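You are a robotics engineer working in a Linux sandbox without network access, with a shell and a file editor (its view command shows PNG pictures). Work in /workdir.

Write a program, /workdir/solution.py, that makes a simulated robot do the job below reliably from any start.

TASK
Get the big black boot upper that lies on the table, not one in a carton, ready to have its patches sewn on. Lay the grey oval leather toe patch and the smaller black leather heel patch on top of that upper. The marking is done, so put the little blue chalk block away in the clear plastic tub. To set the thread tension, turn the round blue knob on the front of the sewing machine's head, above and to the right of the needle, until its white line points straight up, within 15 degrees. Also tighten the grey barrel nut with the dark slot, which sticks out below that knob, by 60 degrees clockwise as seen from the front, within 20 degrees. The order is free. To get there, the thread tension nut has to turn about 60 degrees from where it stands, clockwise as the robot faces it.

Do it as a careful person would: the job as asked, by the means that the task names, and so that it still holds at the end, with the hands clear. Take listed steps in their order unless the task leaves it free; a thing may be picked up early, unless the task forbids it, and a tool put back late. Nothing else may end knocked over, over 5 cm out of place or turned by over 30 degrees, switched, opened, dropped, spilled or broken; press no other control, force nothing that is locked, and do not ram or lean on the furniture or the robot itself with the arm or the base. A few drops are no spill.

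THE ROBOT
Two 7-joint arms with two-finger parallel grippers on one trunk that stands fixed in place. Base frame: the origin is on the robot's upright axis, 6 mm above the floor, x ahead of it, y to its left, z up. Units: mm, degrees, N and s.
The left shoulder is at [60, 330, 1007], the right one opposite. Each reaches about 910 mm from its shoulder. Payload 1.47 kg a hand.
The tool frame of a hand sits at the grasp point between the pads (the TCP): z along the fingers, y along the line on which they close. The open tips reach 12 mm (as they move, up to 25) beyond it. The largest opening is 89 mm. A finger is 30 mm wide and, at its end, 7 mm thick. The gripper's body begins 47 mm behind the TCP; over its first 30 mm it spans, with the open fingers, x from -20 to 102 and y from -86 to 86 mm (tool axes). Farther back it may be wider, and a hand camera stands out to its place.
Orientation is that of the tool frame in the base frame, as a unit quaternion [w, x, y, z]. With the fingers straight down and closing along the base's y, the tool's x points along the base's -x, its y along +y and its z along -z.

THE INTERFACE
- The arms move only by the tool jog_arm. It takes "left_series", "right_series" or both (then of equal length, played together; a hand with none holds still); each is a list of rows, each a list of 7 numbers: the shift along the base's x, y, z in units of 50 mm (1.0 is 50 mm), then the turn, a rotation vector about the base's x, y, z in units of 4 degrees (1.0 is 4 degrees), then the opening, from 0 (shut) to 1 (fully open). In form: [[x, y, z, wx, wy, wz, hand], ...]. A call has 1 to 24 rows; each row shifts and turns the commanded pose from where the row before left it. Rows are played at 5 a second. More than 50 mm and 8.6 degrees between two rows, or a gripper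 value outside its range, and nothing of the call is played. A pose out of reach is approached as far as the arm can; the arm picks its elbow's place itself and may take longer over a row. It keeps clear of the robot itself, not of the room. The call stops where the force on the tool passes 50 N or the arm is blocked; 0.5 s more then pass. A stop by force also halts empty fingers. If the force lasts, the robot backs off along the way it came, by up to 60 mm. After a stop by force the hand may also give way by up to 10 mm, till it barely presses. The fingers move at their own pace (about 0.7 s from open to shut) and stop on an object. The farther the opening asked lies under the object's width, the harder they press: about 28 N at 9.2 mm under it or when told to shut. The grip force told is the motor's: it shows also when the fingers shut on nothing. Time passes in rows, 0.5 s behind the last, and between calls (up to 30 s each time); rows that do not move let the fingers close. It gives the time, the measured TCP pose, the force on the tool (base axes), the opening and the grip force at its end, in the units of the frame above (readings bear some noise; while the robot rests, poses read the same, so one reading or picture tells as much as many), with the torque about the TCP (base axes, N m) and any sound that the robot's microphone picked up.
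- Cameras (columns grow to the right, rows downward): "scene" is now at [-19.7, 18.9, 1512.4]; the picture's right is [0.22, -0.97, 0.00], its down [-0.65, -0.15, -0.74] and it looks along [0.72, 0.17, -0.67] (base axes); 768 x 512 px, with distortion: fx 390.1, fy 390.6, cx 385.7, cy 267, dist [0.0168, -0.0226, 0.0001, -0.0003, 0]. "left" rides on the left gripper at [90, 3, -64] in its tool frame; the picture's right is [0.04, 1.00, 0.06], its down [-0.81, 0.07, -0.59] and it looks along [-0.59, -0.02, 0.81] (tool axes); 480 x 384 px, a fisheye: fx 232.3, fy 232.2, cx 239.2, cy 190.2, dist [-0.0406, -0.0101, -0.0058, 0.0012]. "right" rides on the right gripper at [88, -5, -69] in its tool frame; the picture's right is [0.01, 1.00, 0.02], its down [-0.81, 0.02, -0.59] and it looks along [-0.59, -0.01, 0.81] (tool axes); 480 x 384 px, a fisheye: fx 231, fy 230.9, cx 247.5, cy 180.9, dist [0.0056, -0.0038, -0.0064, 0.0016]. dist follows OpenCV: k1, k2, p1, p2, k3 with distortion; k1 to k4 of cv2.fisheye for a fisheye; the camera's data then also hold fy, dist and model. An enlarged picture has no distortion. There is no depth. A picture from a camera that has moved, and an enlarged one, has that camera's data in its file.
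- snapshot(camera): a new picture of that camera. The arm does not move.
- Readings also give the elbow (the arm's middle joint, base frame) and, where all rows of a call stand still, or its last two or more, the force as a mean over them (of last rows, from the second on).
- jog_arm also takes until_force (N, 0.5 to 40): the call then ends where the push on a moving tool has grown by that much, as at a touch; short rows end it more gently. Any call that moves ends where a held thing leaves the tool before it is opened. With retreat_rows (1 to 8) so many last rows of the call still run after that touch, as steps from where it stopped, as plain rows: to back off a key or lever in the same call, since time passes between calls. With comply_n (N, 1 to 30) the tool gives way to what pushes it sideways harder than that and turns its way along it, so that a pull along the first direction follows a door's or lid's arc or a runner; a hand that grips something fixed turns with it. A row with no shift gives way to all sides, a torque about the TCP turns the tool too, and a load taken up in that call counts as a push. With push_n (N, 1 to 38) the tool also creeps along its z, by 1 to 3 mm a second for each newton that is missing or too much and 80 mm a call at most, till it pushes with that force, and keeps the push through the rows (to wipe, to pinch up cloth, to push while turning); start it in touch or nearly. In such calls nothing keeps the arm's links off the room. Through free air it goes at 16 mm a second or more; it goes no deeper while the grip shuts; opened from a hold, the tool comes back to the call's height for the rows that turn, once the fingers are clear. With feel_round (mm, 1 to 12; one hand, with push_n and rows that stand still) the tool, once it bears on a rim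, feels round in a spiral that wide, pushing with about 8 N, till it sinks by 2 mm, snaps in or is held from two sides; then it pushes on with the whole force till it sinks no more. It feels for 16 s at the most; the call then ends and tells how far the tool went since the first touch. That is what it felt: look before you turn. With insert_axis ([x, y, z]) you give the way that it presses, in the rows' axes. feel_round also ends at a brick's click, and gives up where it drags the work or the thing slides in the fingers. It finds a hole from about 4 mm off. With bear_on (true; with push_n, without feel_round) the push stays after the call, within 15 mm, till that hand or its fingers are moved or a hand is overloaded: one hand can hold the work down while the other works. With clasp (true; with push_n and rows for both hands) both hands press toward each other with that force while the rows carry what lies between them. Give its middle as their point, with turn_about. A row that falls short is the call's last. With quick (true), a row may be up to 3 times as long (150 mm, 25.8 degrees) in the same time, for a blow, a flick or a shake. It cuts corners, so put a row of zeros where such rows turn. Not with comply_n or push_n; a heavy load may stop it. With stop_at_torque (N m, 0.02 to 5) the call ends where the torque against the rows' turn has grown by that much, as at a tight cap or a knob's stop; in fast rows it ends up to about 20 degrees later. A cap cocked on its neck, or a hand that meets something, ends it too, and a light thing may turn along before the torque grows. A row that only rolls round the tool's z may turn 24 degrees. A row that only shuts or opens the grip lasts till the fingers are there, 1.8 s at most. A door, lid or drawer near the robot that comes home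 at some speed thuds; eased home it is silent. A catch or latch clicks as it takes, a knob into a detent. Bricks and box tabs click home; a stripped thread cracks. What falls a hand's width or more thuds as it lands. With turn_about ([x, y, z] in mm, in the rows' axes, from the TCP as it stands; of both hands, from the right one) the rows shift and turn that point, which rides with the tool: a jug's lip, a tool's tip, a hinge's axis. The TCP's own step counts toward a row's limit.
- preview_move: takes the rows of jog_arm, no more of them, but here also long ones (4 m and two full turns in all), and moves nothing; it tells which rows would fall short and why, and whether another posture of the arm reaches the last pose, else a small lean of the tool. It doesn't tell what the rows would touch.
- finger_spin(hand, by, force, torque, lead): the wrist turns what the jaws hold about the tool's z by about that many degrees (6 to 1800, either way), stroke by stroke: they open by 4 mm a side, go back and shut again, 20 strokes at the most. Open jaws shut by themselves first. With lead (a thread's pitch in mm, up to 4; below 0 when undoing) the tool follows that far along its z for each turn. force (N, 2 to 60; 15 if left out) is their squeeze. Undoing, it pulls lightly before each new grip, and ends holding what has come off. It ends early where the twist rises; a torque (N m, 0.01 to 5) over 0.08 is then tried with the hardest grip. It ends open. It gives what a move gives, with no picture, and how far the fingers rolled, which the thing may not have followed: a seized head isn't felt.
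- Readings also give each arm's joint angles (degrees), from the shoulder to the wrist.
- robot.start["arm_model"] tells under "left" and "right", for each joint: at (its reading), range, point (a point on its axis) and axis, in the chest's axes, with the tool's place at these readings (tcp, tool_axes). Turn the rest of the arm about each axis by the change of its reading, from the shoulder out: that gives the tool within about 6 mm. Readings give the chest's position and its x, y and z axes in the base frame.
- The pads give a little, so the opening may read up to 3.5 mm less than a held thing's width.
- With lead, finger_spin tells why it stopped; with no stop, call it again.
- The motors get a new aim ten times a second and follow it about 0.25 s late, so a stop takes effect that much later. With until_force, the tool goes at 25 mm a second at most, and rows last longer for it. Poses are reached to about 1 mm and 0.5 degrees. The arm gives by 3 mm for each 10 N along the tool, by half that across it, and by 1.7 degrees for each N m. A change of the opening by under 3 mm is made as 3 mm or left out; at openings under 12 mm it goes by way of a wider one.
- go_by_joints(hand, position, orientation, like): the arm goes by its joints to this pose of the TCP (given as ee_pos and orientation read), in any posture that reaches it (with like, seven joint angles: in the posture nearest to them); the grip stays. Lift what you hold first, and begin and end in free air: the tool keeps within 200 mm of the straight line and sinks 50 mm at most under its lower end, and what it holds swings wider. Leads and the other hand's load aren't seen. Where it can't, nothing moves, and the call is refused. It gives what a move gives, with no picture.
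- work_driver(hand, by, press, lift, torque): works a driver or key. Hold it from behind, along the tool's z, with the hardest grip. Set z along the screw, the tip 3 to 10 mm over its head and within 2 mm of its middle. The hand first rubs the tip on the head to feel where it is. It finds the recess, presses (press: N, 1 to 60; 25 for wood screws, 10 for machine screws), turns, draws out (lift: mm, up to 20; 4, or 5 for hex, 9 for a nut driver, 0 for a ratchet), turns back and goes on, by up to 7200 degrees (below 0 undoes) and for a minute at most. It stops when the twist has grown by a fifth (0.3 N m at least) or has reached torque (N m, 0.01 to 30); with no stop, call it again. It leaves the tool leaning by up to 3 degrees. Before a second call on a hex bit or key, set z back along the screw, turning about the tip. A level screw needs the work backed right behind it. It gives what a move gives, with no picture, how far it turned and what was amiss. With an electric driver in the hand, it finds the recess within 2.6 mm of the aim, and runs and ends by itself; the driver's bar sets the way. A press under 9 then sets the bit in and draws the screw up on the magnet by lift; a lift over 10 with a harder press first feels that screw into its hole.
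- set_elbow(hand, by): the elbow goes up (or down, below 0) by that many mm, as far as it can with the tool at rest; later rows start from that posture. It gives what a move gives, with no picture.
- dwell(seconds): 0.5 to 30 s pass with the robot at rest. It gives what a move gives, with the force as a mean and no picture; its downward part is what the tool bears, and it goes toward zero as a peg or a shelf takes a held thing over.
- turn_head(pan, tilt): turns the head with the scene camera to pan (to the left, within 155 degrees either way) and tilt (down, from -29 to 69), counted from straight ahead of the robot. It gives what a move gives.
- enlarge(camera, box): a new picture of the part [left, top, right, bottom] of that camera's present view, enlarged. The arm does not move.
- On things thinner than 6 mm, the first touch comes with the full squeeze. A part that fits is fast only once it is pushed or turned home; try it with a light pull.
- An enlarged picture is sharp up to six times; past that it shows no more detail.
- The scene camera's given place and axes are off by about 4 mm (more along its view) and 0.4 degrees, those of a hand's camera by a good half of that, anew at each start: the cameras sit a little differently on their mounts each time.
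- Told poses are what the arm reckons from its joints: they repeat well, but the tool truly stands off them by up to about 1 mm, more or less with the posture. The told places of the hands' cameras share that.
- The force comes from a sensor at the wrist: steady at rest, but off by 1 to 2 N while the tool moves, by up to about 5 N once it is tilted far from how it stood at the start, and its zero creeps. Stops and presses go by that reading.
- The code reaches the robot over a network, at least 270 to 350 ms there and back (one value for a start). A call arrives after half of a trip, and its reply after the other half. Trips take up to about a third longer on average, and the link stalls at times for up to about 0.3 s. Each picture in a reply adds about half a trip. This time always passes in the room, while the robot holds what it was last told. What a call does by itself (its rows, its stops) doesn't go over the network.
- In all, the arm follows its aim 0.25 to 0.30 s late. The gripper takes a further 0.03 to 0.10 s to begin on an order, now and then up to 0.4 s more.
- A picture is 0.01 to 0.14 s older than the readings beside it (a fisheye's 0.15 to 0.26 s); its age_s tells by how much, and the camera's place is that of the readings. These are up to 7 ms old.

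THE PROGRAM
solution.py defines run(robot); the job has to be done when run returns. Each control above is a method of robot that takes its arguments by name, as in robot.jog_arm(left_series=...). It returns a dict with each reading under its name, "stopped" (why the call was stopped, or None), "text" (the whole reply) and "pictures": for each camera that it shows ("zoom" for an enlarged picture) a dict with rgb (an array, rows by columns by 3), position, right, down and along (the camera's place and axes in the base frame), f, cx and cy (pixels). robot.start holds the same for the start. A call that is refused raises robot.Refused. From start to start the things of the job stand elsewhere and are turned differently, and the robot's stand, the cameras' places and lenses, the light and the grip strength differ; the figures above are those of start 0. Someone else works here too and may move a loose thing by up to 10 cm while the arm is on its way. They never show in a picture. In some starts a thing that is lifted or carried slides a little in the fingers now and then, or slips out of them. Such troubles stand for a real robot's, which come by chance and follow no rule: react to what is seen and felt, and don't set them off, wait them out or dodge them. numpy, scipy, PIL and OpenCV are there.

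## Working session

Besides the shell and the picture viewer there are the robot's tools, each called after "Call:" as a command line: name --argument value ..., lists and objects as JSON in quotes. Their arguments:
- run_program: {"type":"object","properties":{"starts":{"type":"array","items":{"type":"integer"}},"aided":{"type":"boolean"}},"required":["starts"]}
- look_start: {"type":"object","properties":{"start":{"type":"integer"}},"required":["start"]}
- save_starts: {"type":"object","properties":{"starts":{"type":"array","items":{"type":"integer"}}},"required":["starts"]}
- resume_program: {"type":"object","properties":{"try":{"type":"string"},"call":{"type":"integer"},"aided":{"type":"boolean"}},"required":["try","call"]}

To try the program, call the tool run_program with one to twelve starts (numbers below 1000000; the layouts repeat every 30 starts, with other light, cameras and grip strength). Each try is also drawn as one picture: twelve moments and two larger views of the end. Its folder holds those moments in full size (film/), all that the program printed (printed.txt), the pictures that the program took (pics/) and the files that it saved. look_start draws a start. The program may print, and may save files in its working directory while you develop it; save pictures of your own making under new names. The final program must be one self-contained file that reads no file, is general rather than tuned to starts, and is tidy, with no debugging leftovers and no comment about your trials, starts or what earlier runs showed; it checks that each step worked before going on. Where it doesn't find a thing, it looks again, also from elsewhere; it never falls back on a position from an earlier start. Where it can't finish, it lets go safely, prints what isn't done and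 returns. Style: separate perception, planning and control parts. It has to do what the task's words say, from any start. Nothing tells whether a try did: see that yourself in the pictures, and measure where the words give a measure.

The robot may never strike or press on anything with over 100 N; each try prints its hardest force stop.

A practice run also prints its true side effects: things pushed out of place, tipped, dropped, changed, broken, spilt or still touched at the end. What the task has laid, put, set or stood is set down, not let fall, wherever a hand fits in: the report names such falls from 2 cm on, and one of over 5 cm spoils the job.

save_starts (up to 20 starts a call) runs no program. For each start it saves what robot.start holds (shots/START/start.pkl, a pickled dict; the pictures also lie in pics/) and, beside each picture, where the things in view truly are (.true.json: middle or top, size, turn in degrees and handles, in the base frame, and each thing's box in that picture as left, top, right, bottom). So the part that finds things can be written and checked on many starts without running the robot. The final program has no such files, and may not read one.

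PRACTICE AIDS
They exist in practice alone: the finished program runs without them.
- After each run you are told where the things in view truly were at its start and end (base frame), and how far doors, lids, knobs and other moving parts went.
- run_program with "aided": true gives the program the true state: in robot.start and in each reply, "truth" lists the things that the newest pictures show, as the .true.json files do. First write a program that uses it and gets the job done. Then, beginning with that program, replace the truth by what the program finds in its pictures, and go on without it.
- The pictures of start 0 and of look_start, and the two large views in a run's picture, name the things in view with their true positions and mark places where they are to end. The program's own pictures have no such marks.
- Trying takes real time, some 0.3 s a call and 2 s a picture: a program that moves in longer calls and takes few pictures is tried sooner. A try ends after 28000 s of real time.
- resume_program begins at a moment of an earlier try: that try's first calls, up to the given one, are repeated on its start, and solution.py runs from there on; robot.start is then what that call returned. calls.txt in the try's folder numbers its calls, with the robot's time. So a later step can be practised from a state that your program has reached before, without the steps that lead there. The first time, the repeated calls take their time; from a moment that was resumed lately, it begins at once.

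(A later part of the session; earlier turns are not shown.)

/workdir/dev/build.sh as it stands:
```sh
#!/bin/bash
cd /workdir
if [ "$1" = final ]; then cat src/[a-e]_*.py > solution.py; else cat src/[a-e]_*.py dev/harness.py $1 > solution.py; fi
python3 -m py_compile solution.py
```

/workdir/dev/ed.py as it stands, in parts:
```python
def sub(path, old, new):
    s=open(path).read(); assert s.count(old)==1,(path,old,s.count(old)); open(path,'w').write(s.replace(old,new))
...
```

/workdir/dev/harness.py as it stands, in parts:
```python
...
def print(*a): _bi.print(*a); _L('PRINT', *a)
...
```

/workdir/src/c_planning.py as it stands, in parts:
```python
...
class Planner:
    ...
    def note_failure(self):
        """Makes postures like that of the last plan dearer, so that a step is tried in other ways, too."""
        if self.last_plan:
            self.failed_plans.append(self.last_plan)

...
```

```bash
cd /workdir && cat src/d_control.py src/e_job.py
```

```text
# =============================================================================
# Control
# =============================================================================

BASE = Pose(np.zeros(3), np.eye(3))
MOST_ROWS = 24


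class Rig:
    """The robot, with poses given in a chosen frame."""

    def __init__(self, robot):
        self.robot, self.readings, self.frame = robot, dict(robot.start), BASE
        self.openings = {hand: self.width(hand) for hand in HANDS}

    def call(self, tool, **arguments):
        try:
            reply = getattr(self.robot, tool)(**arguments)
        except self.robot.Refused as refusal:
            raise Trouble(f"{tool} was refused: {refusal}") from refusal
        self.readings.update(reply)
        return reply

    # --- readings

    def pose(self, hand):
        axes = Rotation.from_quat(np.roll(self.readings[f"{hand}_orientation"], -1)).as_matrix()
        return self.frame.inverse() @ Pose(np.array(self.readings[f"{hand}_ee_pos"]), axes)

    def postures(self):
        return {hand: np.array(self.readings[f"{hand}_joint angles"]) for hand in HANDS}

    def width(self, hand):
        return self.readings[f"{hand}_grip_width"]

    # --- pictures

    def picture(self, camera, data):
        if camera not in HANDS:
            return Picture(data, self.frame)
        spheres = hand_spheres(self.width(camera))
        return Picture(data, self.frame, np.c_[self.pose(camera).place(spheres[:, :3]), spheres[:, 3]])

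    def look(self, camera):
        return self.picture(camera, self.call("snapshot", camera=camera)["pictures"][camera])

    def enlarge(self, camera, box):
        return self.picture(camera, self.call("enlarge", camera=camera, box=box)["pictures"]["zoom"])

    def look_closely(self, camera, middle, half_size):
        return self.enlarge(camera, self.look(camera).box_round(middle + CUBE_CORNERS * half_size))

    # --- motions

    def row(self, hand, shift=np.zeros(3), twist=np.zeros(3)):
        shift, twist = self.frame.R @ shift, self.frame.R @ twist
        return [*(shift / 50).tolist(), *(twist / 4).tolist(), min(self.openings[hand] / FULL_OPENING, 1.0)]

    def rows_through(self, hand, poses, step, degrees, opening=None):
        """Rows along the poses; if an opening is given, the fingers go to it on the way."""
        way, rows = list(poses_along([self.pose(hand), *poses], step, degrees)), []
        openings = np.linspace(self.openings[hand], self.openings[hand] if opening is None else opening, len(way))
        for start, end, between in zip(way, way[1:], openings[1:]):
            self.openings[hand] = float(between)
            rows.append(self.row(hand, *start.step_to(end)))
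        return rows + [self.row(hand)]

    def play(self, hand, rows, **options):
        """Play the rows; tells why they were stopped, if they were."""
        for first in range(0, len(rows), MOST_ROWS):
            stopped = self.call("jog_arm", **{f"{hand}_series": rows[first:first + MOST_ROWS]}, **options)["stopped"]
            if stopped:
                return stopped
        return None

    def is_at(self, hand, pose, within):
        """Whether the hand is within so many mm and degrees of a pose."""
        return np.linalg.norm(self.pose(hand).step_to(pose), axis=1).max() < within

    def check_arrival(self, hand, pose, stopped):
        if stopped and "left the tool" in stopped:
            raise Slipped("it slipped out of the fingers")
        if stopped or not self.is_at(hand, pose, 5):
            raise Trouble(stopped or f"the {hand} hand fell short of its aim")

    def move(self, hand, *poses, step=30.0, degrees=7.0, opening=None):
        """Go straight from pose to pose."""
        stopped = self.play(hand, self.rows_through(hand, poses, step, degrees, opening))
        if not stopped and not self.is_at(hand, poses[-1], 2) and self.is_at(hand, poses[-1], 25):
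            stopped = self.play(hand, self.rows_through(hand, poses[-1:], step, degrees))
        self.check_arrival(hand, poses[-1], stopped)

    def creep(self, hand, *poses, force=4.0, step=4.0):
        """Go slowly and stop at a touch; tells whether there was one."""
        return bool(self.play(hand, self.rows_through(hand, poses, step, 3.0), until_force=force))

    def twist(self, hand, pivot, axis, degrees, torque):
        """Turn the hand about an axis, but not against more than a torque (N m)."""
        arc = [self.pose(hand).swung(pivot, axis, angle) for angle in np.linspace(0, degrees, int(abs(degrees) / 5) + 2)]
        self.play(hand, self.rows_through(hand, arc[1:], 30, 6), stop_at_torque=torque)

    def swing(self, hand, pose, posture):
        """Go by the joints to a pose that is given in the base frame."""
        orientation = np.roll(Rotation.from_matrix(pose.R).as_quat(), 1)
        reply = self.call("go_by_joints", hand=hand, position=pose.p.tolist(), orientation=orientation.tolist(),
                          like=posture.tolist())
        self.check_arrival(hand, self.frame.inverse() @ pose, reply["stopped"])

    def set_fingers(self, hand, opening, step=FULL_OPENING, rows_before=0, **options):
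        start, rows = self.width(hand), [self.row(hand)] * rows_before
        for between in np.linspace(start, opening, int(abs(opening - start) / step) + 2)[1:]:
            self.openings[hand] = float(between)
            rows.append(self.row(hand))
        self.play(hand, rows + [self.row(hand)] * 2, **options)


# =============================================================================
# The job
# =============================================================================

NUT_TURN = 60.0
ANGLE_TOLERANCE = 8.0
CONTROL_OPENING = 2 * KNOB_RADIUS + 12
PATCH_COUNT = 2
ATTEMPTS = 8
# Parts of the table to look down on, one after the other.
CHALK_SPOTS = ((80, 500), (230, 560), (0, 380), (-40, 560))
UPPER_SPOTS = ((-20, 400), (-20, 250), (60, 520))
PATCH_SPOTS = ((-80, -160), (-160, -340), (-80, 60))


class Worker:
    """Finds the workplace and gets the arms about in it."""

    def __init__(self, robot):
        self.rig, self.planner = Rig(robot), Planner(robot.start)
        self.work_heading = robot.start["head pan, tilt"][0]

    def set_bench(self, bench):
        self.rig.frame = self.planner.bench = bench

    def swing_through(self, hand, postures):
        for posture in postures:
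            for leg in self.planner.legs(hand, self.rig.postures()[hand], posture):
                self.rig.swing(hand, self.planner.arms[hand].pose_at(leg), leg)

    def go_to_posture(self, hand, goal, near_enough):
        present = self.rig.postures()[hand]
        if np.abs(goal - present).max() > near_enough:
            self.swing_through(hand, self.planner.route(hand, present, goal))

    def rest(self, *hands):
        for hand in hands:
            self.go_to_posture(hand, self.planner.resting_posture(hand, self.work_heading), 20)

    def begin(self, plan):
        """Bring the plan's hand to its first pose, with the other hand out of the way."""
        self.rest(*(hand for hand in HANDS if hand != plan.hand))
        self.go_to_posture(plan.hand, plan.posture, 10)
        self.rig.move(plan.hand, plan.poses[0], opening=plan.opening)

    def back_off(self):
        for hand in HANDS:
            clear = drawn_back(self.rig.pose(hand))
            if not self.rig.is_at(hand, clear, 5):
                self.rig.move(hand, clear, step=15)

    @contextmanager
    def carrying(self, hand, taken_at, opening):
        """If the way fails with the load still in the hand, set it down again where it was taken."""
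        try:
            yield
        except Slipped:
            raise
        except Trouble:
            self.rig.move(hand, drawn_back(self.rig.pose(hand)), hover_over(taken_at))
            self.rig.creep(hand, taken_at)
            self.rig.set_fingers(hand, opening)
            raise

    def clear_the_view(self):
        for hand in HANDS:
            self.swing_through(hand, self.planner.way_aside(hand, self.rig.postures()[hand], self.work_heading))

    def overviews(self, *spots):
        """Hands and their pictures from above, for each spot on the table that a hand can look down on."""
        for spot in spots:
            try:
                plan = self.planner.plan_overview(np.array(spot, float), self.rig.postures())
            except Trouble:
                continue
            self.begin(plan)
            yield plan.hand, self.rig.look(plan.hand)

    def find_workplace(self):
        """Find the sewing machine, looking round if need be."""
        for aside, tilt in ((0, 42), (-25, 35), (25, 35), (-70, 40), (70, 40)):
            self.rig.call("turn_head", pan=float(np.clip(self.work_heading + aside, -150, 150)), tilt=tilt)
            picture = self.rig.look("scene")
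            bench = find_bench(picture)
            if bench:
                marks = bench.place([point for _, point in LANDMARKS.values()])
                box = picture.box_round((marks[:, None] + 35 * CUBE_CORNERS).reshape(-1, 3))
                self.set_bench(find_bench(self.rig.enlarge("scene", box)) or bench)
                return
        raise Trouble("the sewing machine is not to be seen")


class Task:
    """A part of the job. attempt() returns once it has seen that part done; it may be called again after a Trouble."""

    def __init__(self, worker):
        self.worker, self.rig, self.planner = worker, worker.rig, worker.planner


class TurningTask(Task):
    """Turn a dial on the machine's front. Subclasses give its depth, read() and still_to_turn()."""

    def sight(self, hand, away, face):
        """Look at the dial from different rolls of the hand until two looks agree."""
        looks = []
        for roll in LONGEST_STROKE * np.array([0.5, -0.5, 0.0, 0.25, -0.25]):
            self.rig.move(hand, away.swung(face, X, roll))
            dial, axes = self.read(self.rig.look_closely(hand, face, (5, 40, 40)), face), self.rig.pose(hand).R
            if dial:
                for earlier_dial, earlier_axes in looks:
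                    agreed = reconcile([earlier_dial, dial], [earlier_axes, axes])
                    if agreed:
                        return agreed
                looks.append((dial, axes))
        raise Trouble("its mark is not to be seen")

    def measure(self, face):
        """Stand before the dial, look at it and feel its face. Gives the hand, its pose there and the dial."""
        plan = self.planner.plan_turning(face, CONTROL_OPENING + 4, self.rig.postures())
        self.worker.begin(plan)
        hand, away = plan.hand, plan.poses[0]
        dial = self.sight(hand, away, face)
        axes = self.rig.pose(hand).R
        leading_corner = np.round(np.clip(4 * axes[0, 0], -1, 1)) * FINGER_WIDTH / 2 * axes[:, 0]
        probe = tips_at(dial.face - leading_corner, axes, 0)
        self.rig.move(hand, probe.shifted(-30 * X), opening=0)
        if not self.rig.creep(hand, probe.shifted(25 * X), step=3.0):
            raise Trouble("it is not to be felt")
        touch = self.rig.pose(hand)
        self.rig.move(hand, touch.shifted(-20 * X))
        return hand, away.shifted(dial.face - face), replace(dial, face=dial.face + (touch.p - probe.p) * X)

    def stroke(self, hand, away, face, degrees):
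        """Take the dial between the finger tips, turn it and let go."""
        degrees = float(np.clip(degrees, -LONGEST_STROKE, LONGEST_STROKE))
        grip = tips_at(face + self.depth * X, turn(X, -degrees / 2) @ away.R, 2 * KNOB_RADIUS)
        self.rig.move(hand, grip.shifted(-(self.depth + 18) * X), opening=CONTROL_OPENING)
        if self.rig.creep(hand, grip):
            raise Trouble("the fingers met something beside it")
        try:
            self.rig.set_fingers(hand, 0)
            if not 15 < self.rig.width(hand) < CONTROL_OPENING - 5:
                raise Trouble("the fingers missed it")
            self.rig.twist(hand, face, X, degrees, torque=1.2)
        finally:
            self.rig.set_fingers(hand, CONTROL_OPENING)
        self.rig.move(hand, away.swung(face, X, degrees / 2), step=20)

    def adjust(self, hand, away, face, angle):
        for _ in range(3):
            if abs(self.still_to_turn(angle)) > ANGLE_TOLERANCE:
                self.stroke(hand, away, face, self.still_to_turn(angle))
                angle = self.sight(hand, away, face).angle
        if abs(self.still_to_turn(angle)) > ANGLE_TOLERANCE:
            raise Trouble(f"it is still {self.still_to_turn(angle):.0f} degrees off")


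class KnobTask(TurningTask):
    name = "turning the blue knob's line straight up"
    depth = 11.0
    read = staticmethod(read_knob)

    @staticmethod
    def still_to_turn(line):
        return wrapped(-line)

    def attempt(self):
        """The knob's measured place also refines the bench frame."""
        hand, away, knob = self.measure(KNOB_FACE)
        self.worker.set_bench(self.rig.frame @ Pose(knob.face - KNOB_FACE, np.eye(3)))
        self.adjust(hand, away.shifted(KNOB_FACE - knob.face), KNOB_FACE, knob.angle)


class NutTask(TurningTask):
    name = "tightening the tension nut"
    depth = 12.0
    read = staticmethod(read_nut)
    slot_at_first = None

    def still_to_turn(self, slot):
        return wrapped(self.slot_at_first + NUT_TURN - slot, 180)

    def attempt(self):
        hand, away, nut = self.measure(NUT_FACE)
        if self.slot_at_first is None:
            self.slot_at_first = nut.angle
        self.adjust(hand, away, nut.face, nut.angle)


class ChalkTask(Task):
    name = "putting the chalk into the tub"

    def sight_chalk(self, hand, near):
        return find_chalk(self.rig.look_closely(hand, at_height(near, 15), (45, 45, 15)), near)

    def sight_tub(self, hand, picture):
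        tub = find_tub(picture)
        return tub and find_tub(self.rig.look_closely(hand, at_height(tub.centre, 40), (70, 70, 40)), tub.centre)

    def survey(self):
        """Look down on the table's left part until both the chalk and the tub have been seen."""
        chalk = tub = None
        for hand, picture in self.worker.overviews(*CHALK_SPOTS):
            rough = find_chalk(picture)
            chalk = (rough and self.sight_chalk(hand, rough.pose.p[:2])) or chalk
            tub = self.sight_tub(hand, picture) or tub
            if chalk and tub:
                self.planner.tub = tub
                return chalk
        raise Trouble(f"the {'tub' if chalk else 'chalk'} is not to be seen")

    def take(self, chalk):
        """Gives the hand that has shut on the chalk, and the chalk in that hand's frame."""
        plan = self.planner.plan_chalk_grip(chalk, self.rig.postures())
        self.worker.begin(replace(plan, opening=FULL_OPENING))
        hand, grip = plan.hand, plan.poses[1]
        tub = find_tub(self.rig.look(hand))
        if tub and np.linalg.norm(tub.centre - self.planner.tub.centre) > 15:
            raise Trouble("the tub is no longer where it was")
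        self.rig.set_fingers(hand, plan.opening)
        touched = self.rig.creep(hand, grip.advanced(-45), step=5.0)
        seen = self.sight_chalk(hand, chalk.pose.p[:2])
        if not seen or np.linalg.norm(seen.pose.p - chalk.pose.p) > 10:
            raise Trouble("the chalk is no longer where it was")
        grip = grip.shifted(at_height((seen.pose.p - chalk.pose.p)[:2]))
        if touched or self.rig.creep(hand, grip.advanced(-35), grip, step=5.0):
            raise Trouble("the fingers met something beside the chalk")
        self.rig.set_fingers(hand, 0)
        if self.rig.width(hand) < 10:
            self.rig.set_fingers(hand, plan.opening)
            raise Trouble("the fingers missed the chalk")
        return hand, Chalk(self.rig.pose(hand).inverse() @ seen.pose, seen.size)

    def check_tub(self, hand, over_it):
        """The tub as it stands now; if the fingers hide too much of it, as seen from a step back."""
        tub = find_tub(self.rig.look(hand), self.planner.tub.centre)
        if tub is None:
            self.rig.move(hand, stepped_back(over_it))
            tub = self.sight_tub(hand, self.rig.look(hand))
        if tub is None:
            raise Trouble("the tub is no longer to be seen")
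        return tub

    def carry_to_tub(self, hand, held):
        """Gives the way into the tub, at whose start the hand then is."""
        self.rig.move(hand, hover_over(self.rig.pose(hand)), step=20)
        for _ in range(4):
            carry, way = self.planner.plan_chalk_release(hand, self.rig.pose(hand), held, self.rig.width(hand),
                                                         self.rig.postures()[hand])
            self.rig.move(hand, *carry)
            expected, self.planner.tub = self.planner.tub, self.check_tub(hand, way[0])
            shift = at_height(self.planner.tub.centre - expected.centre)
            if np.linalg.norm(shift) < 8:
                self.rig.move(hand, way[0].shifted(shift))
                return [pose.shifted(shift) for pose in way]
        raise Trouble("the tub does not stay in its place")

    def attempt(self):
        chalk = self.survey()
        if not self.planner.tub.holds(chalk):
            hand, held = self.take(chalk)
            opening = self.rig.width(hand) + RELEASE_GAP
            with self.worker.carrying(hand, self.rig.pose(hand), opening):
                way = self.carry_to_tub(hand, held)
            self.rig.creep(hand, *way[1:], force=3.0, step=5.0)
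            self.rig.set_fingers(hand, opening)
            self.rig.move(hand, *(pose for pose in way[::-1] if pose.p[2] > self.rig.pose(hand).p[2] - 3), step=10)
            chalk = self.survey()
        if not self.planner.tub.holds(chalk):
            raise Trouble("the chalk lies beside the tub")


class PatchTask(Task):
    name = "laying both patches on the upper"

    def __init__(self, worker):
        super().__init__(worker)
        self.close_up = None        # the last picture of the upper
        self.seats_used = []
        self.seen_on_upper = []

    def inspect_upper(self):
        """Finds the upper, notes a patch that has come to lie on it, and gives the picture."""
        for hand, picture in self.worker.overviews(*UPPER_SPOTS):
            upper = find_upper(picture)
            if upper:
                middle = at_height(upper.centre - (40, 20), SEAT_HEIGHT / 2)
                earlier, self.close_up = self.close_up, self.rig.look_closely(hand, middle, (130, 130, SEAT_HEIGHT / 2))
                if earlier:
                    self.seen_on_upper += [sheet.centre for sheet in find_covered(earlier, self.close_up, upper)[:1]]
                self.planner.upper = upper
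                return picture
        raise Trouble("the boot upper is not to be seen")

    def loose_in(self, picture):
        return find_loose_leather(picture, self.planner.upper, self.planner.tub)

    def survey(self):
        """Patches that lie beside the upper; there are none once both have been seen on it."""
        loose = self.loose_in(self.inspect_upper())
        if loose:
            return loose
        for _, picture in self.worker.overviews(*PATCH_SPOTS):
            loose = self.loose_in(picture)
            if loose or len(self.seen_on_upper) >= PATCH_COUNT:
                return loose
        raise Trouble("a patch is to be seen neither on the upper nor beside it")

    def sight_patch(self, hand, near):
        loose = self.loose_in(self.rig.look(hand))
        if not loose:
            raise Trouble("the patch is no longer where it was")
        return nearest_patch(loose, near)

    def stand_over(self, patch):
        """Gives the seat, the plan, the patch as it lies when the hand is over it, and the pose for the pinch."""
        seats = seats_in_order(self.planner.upper, self.seats_used + self.seen_on_upper)
        for _ in range(3):
            seat, plan = self.planner.plan_patch(patch, seats, self.rig.postures())
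            self.worker.begin(plan)
            expected, patch = patch, self.sight_patch(plan.hand, patch.centre)
            if np.linalg.norm(patch.centre - expected.centre) < 12:
                return seat, plan, patch, plan.poses[1].shifted(at_height(patch.centre - expected.centre))
        raise Trouble("the patch does not stay in its place")

    def fold_up(self, hand, patch, pinch):
        """Press the open finger tips on the patch and draw them together."""
        self.rig.move(hand, pinch.shifted(18 * Z))
        if not self.rig.creep(hand, pinch.shifted(-12 * Z), force=3.0, step=2.5):
            raise Trouble("the table is not to be felt")
        if share_in_place(self.rig.look(hand), patch) < 0.75:
            raise Trouble("the patch is no longer where it was")
        self.rig.set_fingers(hand, FOLD_OPENING, step=5.0, rows_before=5, push_n=10)

    def unfold(self, hand, down):
        """Let the patch spread as it comes down on the upper, which is soft and is not to be pressed."""
        self.rig.move(hand, down.shifted(28 * Z), step=15)
        self.rig.play(hand, self.rig.rows_through(hand, [down.shifted(8 * Z)], 3, 5, opening=40))
        self.rig.set_fingers(hand, 72, step=5.0)
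        self.rig.move(hand, hover_over(down), step=15, opening=FULL_OPENING)

    def lay(self, patch):
        seat, plan, patch, pinch = self.stand_over(patch)
        hand, (*_, lifted, on_the_way, beside, over, down) = plan.hand, plan.poses
        self.fold_up(hand, patch, pinch)
        with self.worker.carrying(hand, pinch, PINCH_OPENING):
            self.rig.move(hand, lifted, step=15)
            if share_in_place(self.rig.look(hand), patch) > 0.6:
                raise Slipped("the patch stayed on the table")
            self.rig.move(hand, on_the_way, beside)
            first = self.rig.look(hand)
            self.rig.move(hand, over)
            height = find_height([first, self.rig.look(hand)], seat)
            if height is None:
                raise Trouble("the upper is not under the hand")
        self.unfold(hand, down.shifted((height - SEAT_HEIGHT) * Z))
        self.seats_used.append(seat)

    def attempt(self):
        loose = self.survey()
        for _ in range(PATCH_COUNT):
            if loose:
                self.lay(nearest_patch(loose, self.planner.upper.centre))
                loose = self.survey()
        if loose:
            raise Trouble("a patch lies beside the upper")


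def persevere(task):
    """Try a task until it is done. Gives the last Trouble if it never is."""
    for _ in range(ATTEMPTS):
        try:
            try:
                return task.attempt()
            finally:
                task.worker.back_off()
        except Trouble as trouble:
            last = trouble
            print("RETRY", task.name, trouble)
    return last


def run(robot):
    worker = Worker(robot)
    try:
        worker.clear_the_view()
        worker.find_workplace()
    except Trouble as trouble:
        print(f"Nothing of the job is done: {trouble}.")
        return
    for task in (KnobTask(worker), NutTask(worker), ChalkTask(worker), PatchTask(worker)):
        trouble = persevere(task)
        if trouble:
            print(f"Not done: {task.name} ({trouble}).")
    try:
        worker.rest(*HANDS)
    except Trouble as trouble:
        print(f"The arms could not go back to rest: {trouble}.")
```

```bash
cd /workdir && cat dev/harness.py dev/lg.sh dev/ed.py; ls runs/019*; ls runs | tail -5
```

```text
# ---------------------------------------------------------------- dev harness
import functools, time as _time, traceback as _tb, builtins as _bi
np.set_printoptions(precision=1, suppress=True, linewidth=200)
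_log = open('log.txt', 'w'); _S = {'truth': {}, 'n': 0}
def _L(*a): _bi.print(*a, file=_log, flush=True)
def print(*a): _bi.print(*a); _L('PRINT', *a)
def _fmt(v):
    if isinstance(v, Pose): return 'Pose(%s z%s x%s)' % (v.p, np.array2string(v.R[:, 2], precision=2), np.array2string(v.R[:, 0], precision=2))
    if isinstance(v, Sheet): return 'Sheet(%s h%.0f a%.0f)' % (v.centre, v.heading, v.area)
    if isinstance(v, Chalk): return 'Chalk(%s h%.0f %s)' % (v.pose.p, bearing(v.pose.R[:, 0]), v.size)
    if isinstance(v, Tub): return 'Tub(%s %.3f)' % (v.centre, v.scale)
    if isinstance(v, Plan): return 'Plan(%s q%s %s .. %s)' % (v.hand, np.round(v.posture), _fmt(v.poses[0]), _fmt(v.poses[-1]))
    if isinstance(v, (list, tuple)): return '[' + ', '.join(_fmt(x) for x in v) + ']'
    if isinstance(v, Dial): return 'Dial(%s %.0f)' % (v.face, v.angle)
    if isinstance(v, Picture): return 'pic'
    if isinstance(v, float): return '%.2f' % v
    return str(v)
def _wrap(f):
    @functools.wraps(f)
    def g(*a, **k):
        t = _time.process_time()
        try: r = f(*a, **k)
        except Trouble as e: _L('  !', f.__name__, 'TROUBLE', e); raise
        _L('  >', f.__name__, _fmt(r), '(%.1fs)' % (_time.process_time() - t), globals().get('DEBUG') or ''); globals().get('DEBUG', {}).clear(); return r
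    return g
for _n in list(globals()):
    if _n.startswith(('find_', 'read_', 'share_', 'reconcile')): globals()[_n] = _wrap(globals()[_n])
for _n in dir(Planner):
    if _n.startswith('plan_') or _n == 'route': setattr(Planner, _n, _wrap(getattr(Planner, _n)))
for _c in [c for c in list(globals().values()) if isinstance(c, type) and (c.__name__.endswith('Task'))]:
    for _n, _f in list(vars(_c).items()):
        if callable(_f) and not _n.startswith('_') and _n not in ('still_to_turn',) and not isinstance(_f, staticmethod): setattr(_c, _n, _wrap(_f))
_call = Rig.call
def _traced(self, tool, **a):
    _S['n'] += 1
    rep = _call(self, tool, **a)
    h = a.get('hand') or ('left' if 'left_series' in a else 'right' if 'right_series' in a else None)
    opts = {k: v for k, v in a.items() if not k.endswith('series') and k not in ('position', 'orientation', 'like', 'hand')}
    if h:
        ex = [l for l in rep['text'].split('\n') if not l.startswith(('left_', 'right_', 'chest', 'head', 'clock', 'truth')) and 'joints allow' not in l]
        _L('%d t=%.0f' % (_S['n'], rep['clock']), tool[:3], h[0], self.pose(h).p, 'F', rep[h + '_ft_force'], 'w', rep[h + '_grip_width'], 'q', np.round(rep[h + '_joint angles']).astype(int), opts or '', ' | '.join(ex)[:200])
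    else: _L('%d' % _S['n'], tool, opts)
    for t in rep.get('truth') or []:
        n = t['name']
        if any(w in n for w in ('patch', 'chalk', 'tub', 'knob', 'tension nut', 'at the machine')):
            key = (tuple(t['centre']), t.get('now'), t.get('lies_open'), t.get('tilt'))
            if _S['truth'].get(n) != key and self.frame is not BASE:
                _S['truth'][n] = key
                _L('     TRUE', n, self.frame.inverse().place(t['centre']), {k: t[k] for k in ('now', 'lies_open', 'yaw', 'tilt') if k in t}, np.round(self.frame.inverse().place(t['own_corners'])).astype(int).tolist() if 'patch' in n else '')
    return rep
Rig.call = _traced
_run = run
def run(robot):
    try: _run(robot)
    except Exception:
        _L(_tb.format_exc()); _bi.print('EXC', _tb.format_exc()[-300:])
#!/bin/bash
# usage: lg.sh run from to
sed 's/the force on the tool changed.*//; s/ q \[[^]]*\]//; s/; the commanded pose.*//' runs/$1/log.txt | cut -c1-${W:-170} | sed -n "/$2/,/$3/p" | grep -v -e ' go_ ' -e '> route' -e enlarge -e snapshot -e '> sight'
def sub(path, old, new):
    s=open(path).read(); assert s.count(old)==1,(path,old,s.count(old)); open(path,'w').write(s.replace(old,new))
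def between(path, a, b, new):
    s=open(path).read(); i=s.index(a); j=s.index(b,i); open(path,'w').write(s[:i]+new+s[j:])
A,B,C,D,E=['/workdir/src/'+n for n in ('a_common.py','b_perception.py','c_planning.py','d_control.py','e_job.py')]
runs/019_start15:
calls.txt
film
film.png
log.txt
pics
printed.txt
solution.py

runs/019_start2:
calls.txt
film
film.png
log.txt
pics
printed.txt
solution.py

runs/019_start5:
calls.txt
film
film.png
log.txt
pics
printed.txt
solution.py

runs/019_start7:
calls.txt
film
film.png
log.txt
pics
printed.txt
solution.py
018_start6
019_start15
019_start2
019_start5
019_start7
```

```bash
cd /workdir && python3 - <<'E'
import sys; sys.path.insert(0,'dev')
from ed import *
sub(E,'''            last = trouble
            print("RETRY", task.name, trouble)
''','''            last = trouble
            task.planner.note_failure()
            print("RETRY", task.name, trouble)
''')
E
dev/build.sh; W=200 dev/lg.sh 019_start15 "find_upper" "XXXX" | grep -v ' jog ' | head -80
```

```text
  > find_upper Sheet([ 31.6 225.9] h14 a95460) (0.2s) 
  > inspect_upper pic (0.3s) 
  > find_loose_leather [] (0.4s) 
  > loose_in [] (0.4s) 
  > plan_overview Plan(right q[58. 14.  0. 96. -7. 32. 11.] Pose([-240. -160.  330.] z[ 0.62  0.   -0.79] x[0.79 0.   0.62]) .. Pose([-240. -160.  330.] z[ 0.62  0.   -0.79] x[0.79 0.   0.62])) (0.1s)
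  > find_loose_leather [Sheet([-103.4 -228.5] h-85 a6481), Sheet([-104.2  -77.7] h89 a5360)] (0.4s) 
  > loose_in [Sheet([-103.4 -228.5] h-85 a6481), Sheet([-104.2  -77.7] h89 a5360)] (0.4s) 
  > survey [Sheet([-103.4 -228.5] h-85 a6481), Sheet([-104.2  -77.7] h89 a5360)] (1.1s) 
  > plan_transfer Plan(left q[  40.  -12.  -50.  140.  -13.   49. -130.] Pose([-104.2  -77.7  135. ] z[ 0.  0. -1.] x[-1.    0.01  0.  ]) .. Pose([ -5.2 233.1  63.4] z[ 0.34 -0.04 -0.94] x[-0.93  0.1 
  > plan_patch [[  3.2 232.2], Plan(left q[  40.  -12.  -50.  140.  -13.   49. -130.] Pose([-104.2  -77.7  135. ] z[ 0.  0. -1.] x[-1.    0.01  0.  ]) .. Pose([ -5.2 233.1  63.4] z[ 0.34 -0.04 -0.94] 
  > find_loose_leather [Sheet([-100.  -228.7] h-84 a6043), Sheet([-100.9  -81. ] h-90 a4928)] (0.4s) 
  > loose_in [Sheet([-100.  -228.7] h-84 a6043), Sheet([-100.9  -81. ] h-90 a4928)] (0.4s) 
  > stand_over [[  3.2 232.2], Plan(left q[  40.  -12.  -50.  140.  -13.   49. -130.] Pose([-104.2  -77.7  135. ] z[ 0.  0. -1.] x[-1.    0.01  0.  ]) .. Pose([ -5.2 233.1  63.4] z[ 0.34 -0.04 -0.94] 
  > share_in_place 0.99 (0.1s) 
     TRUE black heel patch [-101.   -81.5    8.2] {'lies_open': 0.6} [[-130, -101, 0], [-71, -102, 0], [-79, -61, 0], [-123, -60, 0]]
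  > fold_up None (0.1s) 
     TRUE black heel patch [-107.3  -75.1   42.2] {'lies_open': 0.21} [[-137, -82, 26], [-78, -82, 27], [-87, -69, 23], [-130, -69, 24]]
     TRUE black heel patch [-105.5  -77.4   46.2] {'lies_open': 0.22} [[-135, -84, 30], [-76, -85, 31], [-85, -71, 27], [-128, -71, 28]]
  > share_in_place 0.08 (0.1s) 
     TRUE black heel patch [-23.9 202.  113.2] {'lies_open': 0.24} [[-47, 197, 88], [9, 192, 109], [3, 205, 102], [-39, 209, 88]]
     TRUE black heel patch [  2.4 231.6 113.2] {'lies_open': 0.24} [[-20, 227, 88], [35, 222, 108], [29, 235, 102], [-12, 240, 88]]
     TRUE black heel patch [  2.4 231.6 113.2] {'lies_open': 0.25} [[-20, 226, 88], [35, 222, 108], [29, 235, 102], [-12, 240, 88]]
  > find_height 44.00 (0.1s) {'height': np.float32(0.60335165)}
     TRUE boot upper at the machine [ 17.4 214.2  16.2] {'lies_open': 0.93} 
     TRUE black heel patch [  1.  231.8  73.2] {'lies_open': 0.23} [[-22, 227, 48], [34, 222, 69], [28, 235, 62], [-14, 239, 48]]
     TRUE boot upper at the machine [ 16.8 215.   15.2] {'lies_open': 0.92} 
     TRUE black heel patch [  0.6 229.   64.2] {'lies_open': 0.59} [[-28, 210, 38], [30, 203, 47], [29, 248, 61], [-14, 252, 50]]
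     TRUE boot upper at the machine [ 16.8 215.   16.2] {'lies_open': 0.93} 
     TRUE black heel patch [  2.8 223.   57.2] {'lies_open': 1.0} [[-35, 190, 50], [23, 180, 37], [30, 261, 53], [-14, 265, 58]]
     TRUE black heel patch [ -4.4 222.5  44.2] {'lies_open': 1.0} [[-40, 185, 35], [19, 177, 33], [24, 261, 54], [-20, 268, 51]]
  > unfold None (0.0s) 
  > lay None (5.8s) 
  > plan_overview Plan(left q[-121.  -51.    0.  148.   37.   71.  -78.] Pose([-180.  400.  330.] z[ 0.62  0.   -0.79] x[0.79 0.   0.62]) .. Pose([-180.  400.  330.] z[ 0.62  0.   -0.79] x[0.79 0.   0
  > find_upper Sheet([ 31.  227.2] h14 a95570) (0.2s) 
  > find_covered [Sheet([ -3.7 223.8] h57 a4300)] (0.1s) 
  > inspect_upper pic (0.4s) 
  > find_loose_leather [] (0.3s) 
  > loose_in [] (0.3s) 
  > plan_overview Plan(right q[58. 14.  0. 96. -7. 32. 11.] Pose([-240. -160.  330.] z[ 0.62  0.   -0.79] x[0.79 0.   0.62]) .. Pose([-240. -160.  330.] z[ 0.62  0.   -0.79] x[0.79 0.   0.62])) (0.1s)
  > find_loose_leather [Sheet([-103.4 -228.3] h-85 a6467)] (0.4s) 
  > loose_in [Sheet([-103.4 -228.3] h-85 a6467)] (0.4s) 
  > survey [Sheet([-103.4 -228.3] h-85 a6467)] (1.2s) 
  > plan_transfer Plan(left q[  49.   18.  -50.  115.   17.   54. -133.] Pose([-103.4 -228.3  135. ] z[ 0.  0. -1.] x[-1.   -0.09  0.  ]) .. Pose([-91.8 188.9  64.5] z[ 0.17  0.04 -0.98] x[-0.96 -0.23
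  > plan_patch [[-87.6 190. ], Plan(left q[  49.   18.  -50.  115.   17.   54. -133.] Pose([-103.4 -228.3  135. ] z[ 0.  0. -1.] x[-1.   -0.09  0.  ]) .. Pose([-91.8 188.9  64.5] z[ 0.17  0.04 -0.98] 
  > find_loose_leather [Sheet([ -99.8 -232.5] h-84 a6137)] (0.4s) 
  > loose_in [Sheet([ -99.8 -232.5] h-84 a6137)] (0.4s) 
  > stand_over [[-87.6 190. ], Plan(left q[  49.   18.  -50.  115.   17.   54. -133.] Pose([-103.4 -228.3  135. ] z[ 0.  0. -1.] x[-1.   -0.09  0.  ]) .. Pose([-91.8 188.9  64.5] z[ 0.17  0.04 -0.98] 
  > share_in_place 0.99 (0.1s) 
     TRUE grey toe patch [ -99.6 -231.9    8.2] {'lies_open': 0.62} [[-131, -254, 0], [-64, -248, 0], [-79, -208, 0], [-124, -213, 0]]
  > fold_up None (0.1s) 
     TRUE grey toe patch [-105.8 -224.1   38.2] {'lies_open': 0.27} [[-138, -237, 27], [-72, -231, 27], [-84, -215, 18], [-129, -219, 19]]
     TRUE grey toe patch [-104.9 -228.5   45.2] {'lies_open': 0.24} [[-137, -241, 35], [-71, -235, 34], [-83, -219, 25], [-128, -224, 26]]
  > share_in_place 0.13 (0.1s) 
     TRUE grey toe patch [-113.6  160.6  110.2] {'lies_open': 0.25} [[-141, 144, 94], [-78, 159, 105], [-91, 174, 94], [-133, 163, 87]]
     TRUE grey toe patch [-113.6  160.6  110.2] {'lies_open': 0.24} [[-141, 144, 94], [-78, 159, 105], [-91, 174, 94], [-133, 163, 87]]
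     TRUE grey toe patch [-88.7 190.4 110.2] {'lies_open': 0.25} [[-115, 174, 94], [-52, 190, 105], [-65, 203, 94], [-108, 193, 87]]
  > find_height 23.00 (0.1s) {'height': np.float32(0.7084561)}
     TRUE grey toe patch [-88.8 189.   52.2] {'lies_open': 0.26} [[-116, 172, 35], [-53, 188, 47], [-65, 200, 36], [-109, 192, 29]]
     TRUE boot upper at the machine [ 14.7 215.9  14.2] {'lies_open': 0.92} 
     TRUE black heel patch [ -5.8 222.6  39.2] {'lies_open': 1.0} [[-41, 186, 28], [18, 178, 29], [22, 261, 51], [-20, 268, 47]]
     TRUE grey toe patch [-90.2 189.2  51.2] {'lies_open': 0.49} [[-115, 163, 30], [-52, 178, 42], [-70, 212, 43], [-113, 202, 34]]
     TRUE black heel patch [ -6.4 223.4  41.2] {'lies_open': 1.0} [[-42, 186, 30], [17, 178, 30], [21, 261, 52], [-22, 269, 48]]
     TRUE grey toe patch [-93.4 186.7  47.2] {'lies_open': 0.81} [[-108, 144, 24], [-50, 165, 51], [-77, 225, 52], [-115, 218, 30]]
     TRUE boot upper at the machine [ 14.7 215.9  15.2] {'lies_open': 0.92} 
     TRUE black heel patch [ -6.4 223.4  43.2] {'lies_open': 1.0} [[-42, 186, 34], [17, 178, 32], [21, 261, 54], [-22, 269, 50]]
     TRUE grey toe patch [-94.8 162.7  26.2] {'lies_open': 1.0} [[-42, 152, 32], [-92, 109, 23], [-139, 181, 20], [-106, 210, 28]]
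     TRUE black heel patch [ -6.4 223.4  44.2] {'lies_open': 1.0} [[-43, 186, 34], [16, 177, 33], [21, 261, 54], [-22, 269, 50]]
  > unfold None (0.0s) 
  > lay None (5.2s) 
  > plan_overview Plan(left q[-121.  -51.    0.  148.   37.   71.  -78.] Pose([-180.  400.  330.] z[ 0.62  0.   -0.79] x[0.79 0.   0.62]) .. Pose([-180.  400.  330.] z[ 0.62  0.   -0.79] x[0.79 0.   0
  > find_upper Sheet([ 30.3 229.1] h13 a94942) (0.2s) 
  > find_covered [Sheet([-95.  168.7] h-44 a6275)] (0.1s) 
  > inspect_upper pic (0.8s) 
  > find_loose_leather [] (0.4s) 
  > loose_in [] (0.4s) 
  > plan_overview Plan(right q[58. 14.  0. 96. -7. 32. 11.] Pose([-240. -160.  330.] z[ 0.62  0.   -0.79] x[0.79 0.   0.62]) .. Pose([-240. -160.  330.] z[ 0.62  0.   -0.79] x[0.79 0.   0.62])) (0.1s)
  > find_loose_leather [] (0.4s) 
  > loose_in [] (0.4s) 
  > survey [] (1.7s) 
  > attempt None (15.1s) 
```

View /workdir/runs/019_start15/film.png

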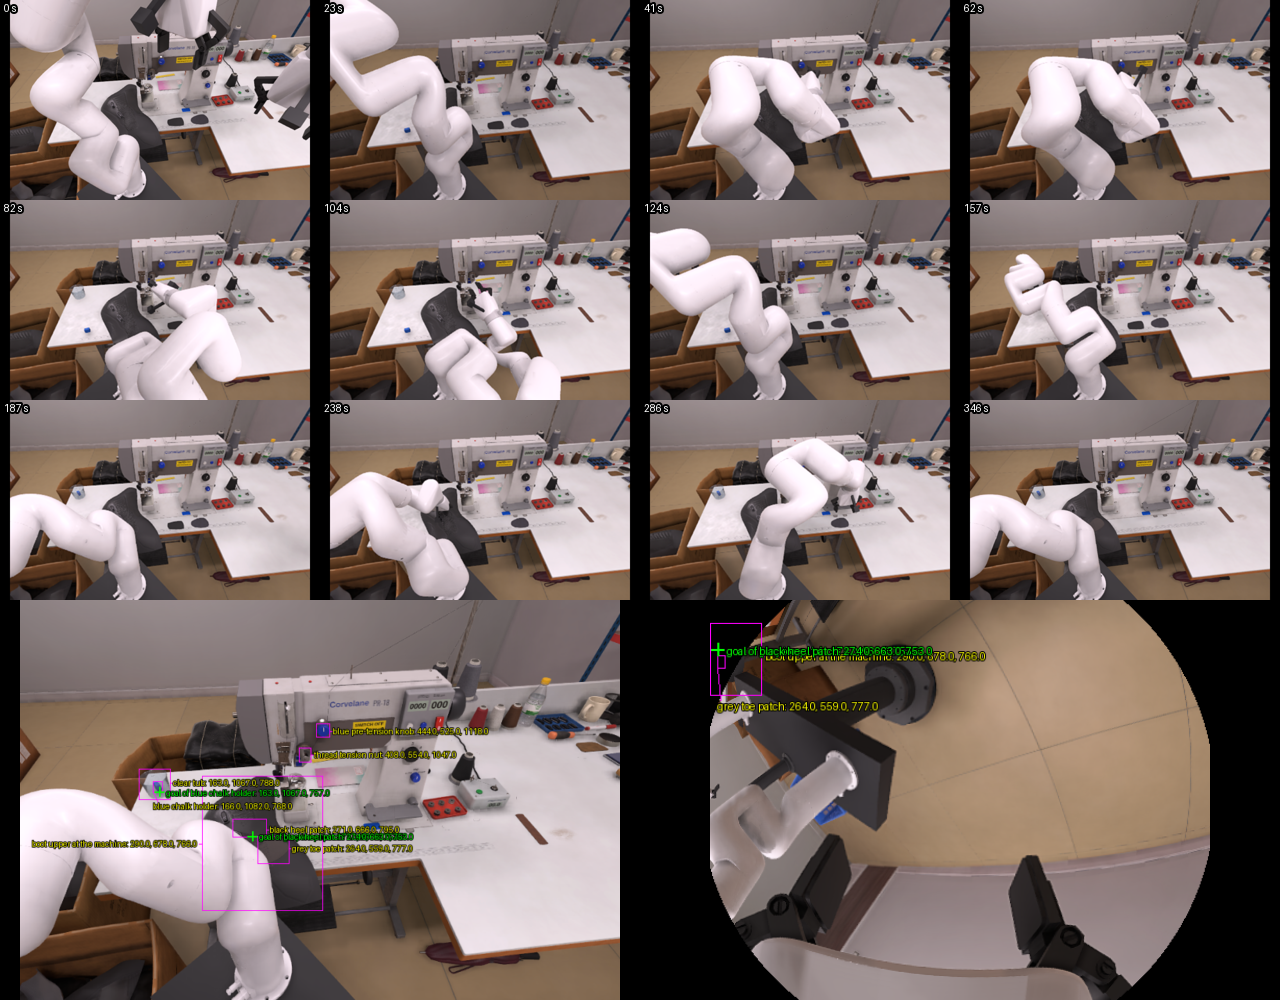

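```bash
cd /workdir && for r in 019_start2 019_start5 019_start15 019_start7; do ls runs/$r/pics/*zoom*.png | tail -1; done > /tmp/l.txt; cat /tmp/l.txt; python3 dev/mont.py /tmp/m.png 2 $(cat /tmp/l.txt); cat dev/mont.py
```

```text
runs/019_start2/pics/209_zoom.png
runs/019_start5/pics/213_zoom.png
runs/019_start15/pics/213_zoom.png
runs/019_start7/pics/207_zoom.png
import sys
from PIL import Image
out, cols = sys.argv[1], int(sys.argv[2]); fs = sys.argv[3:]
ims=[Image.open(f).convert('RGB') for f in fs]
w=max(i.width for i in ims); h=max(i.height for i in ims)
W=Image.new('RGB',(w*cols,h*((len(ims)+cols-1)//cols)))
for k,i in enumerate(ims): W.paste(i,(w*(k%cols),h*(k//cols)))
if W.width>1600: W=W.resize((1600,int(W.height*1600/W.width)),Image.LANCZOS)
W.save(out)
```

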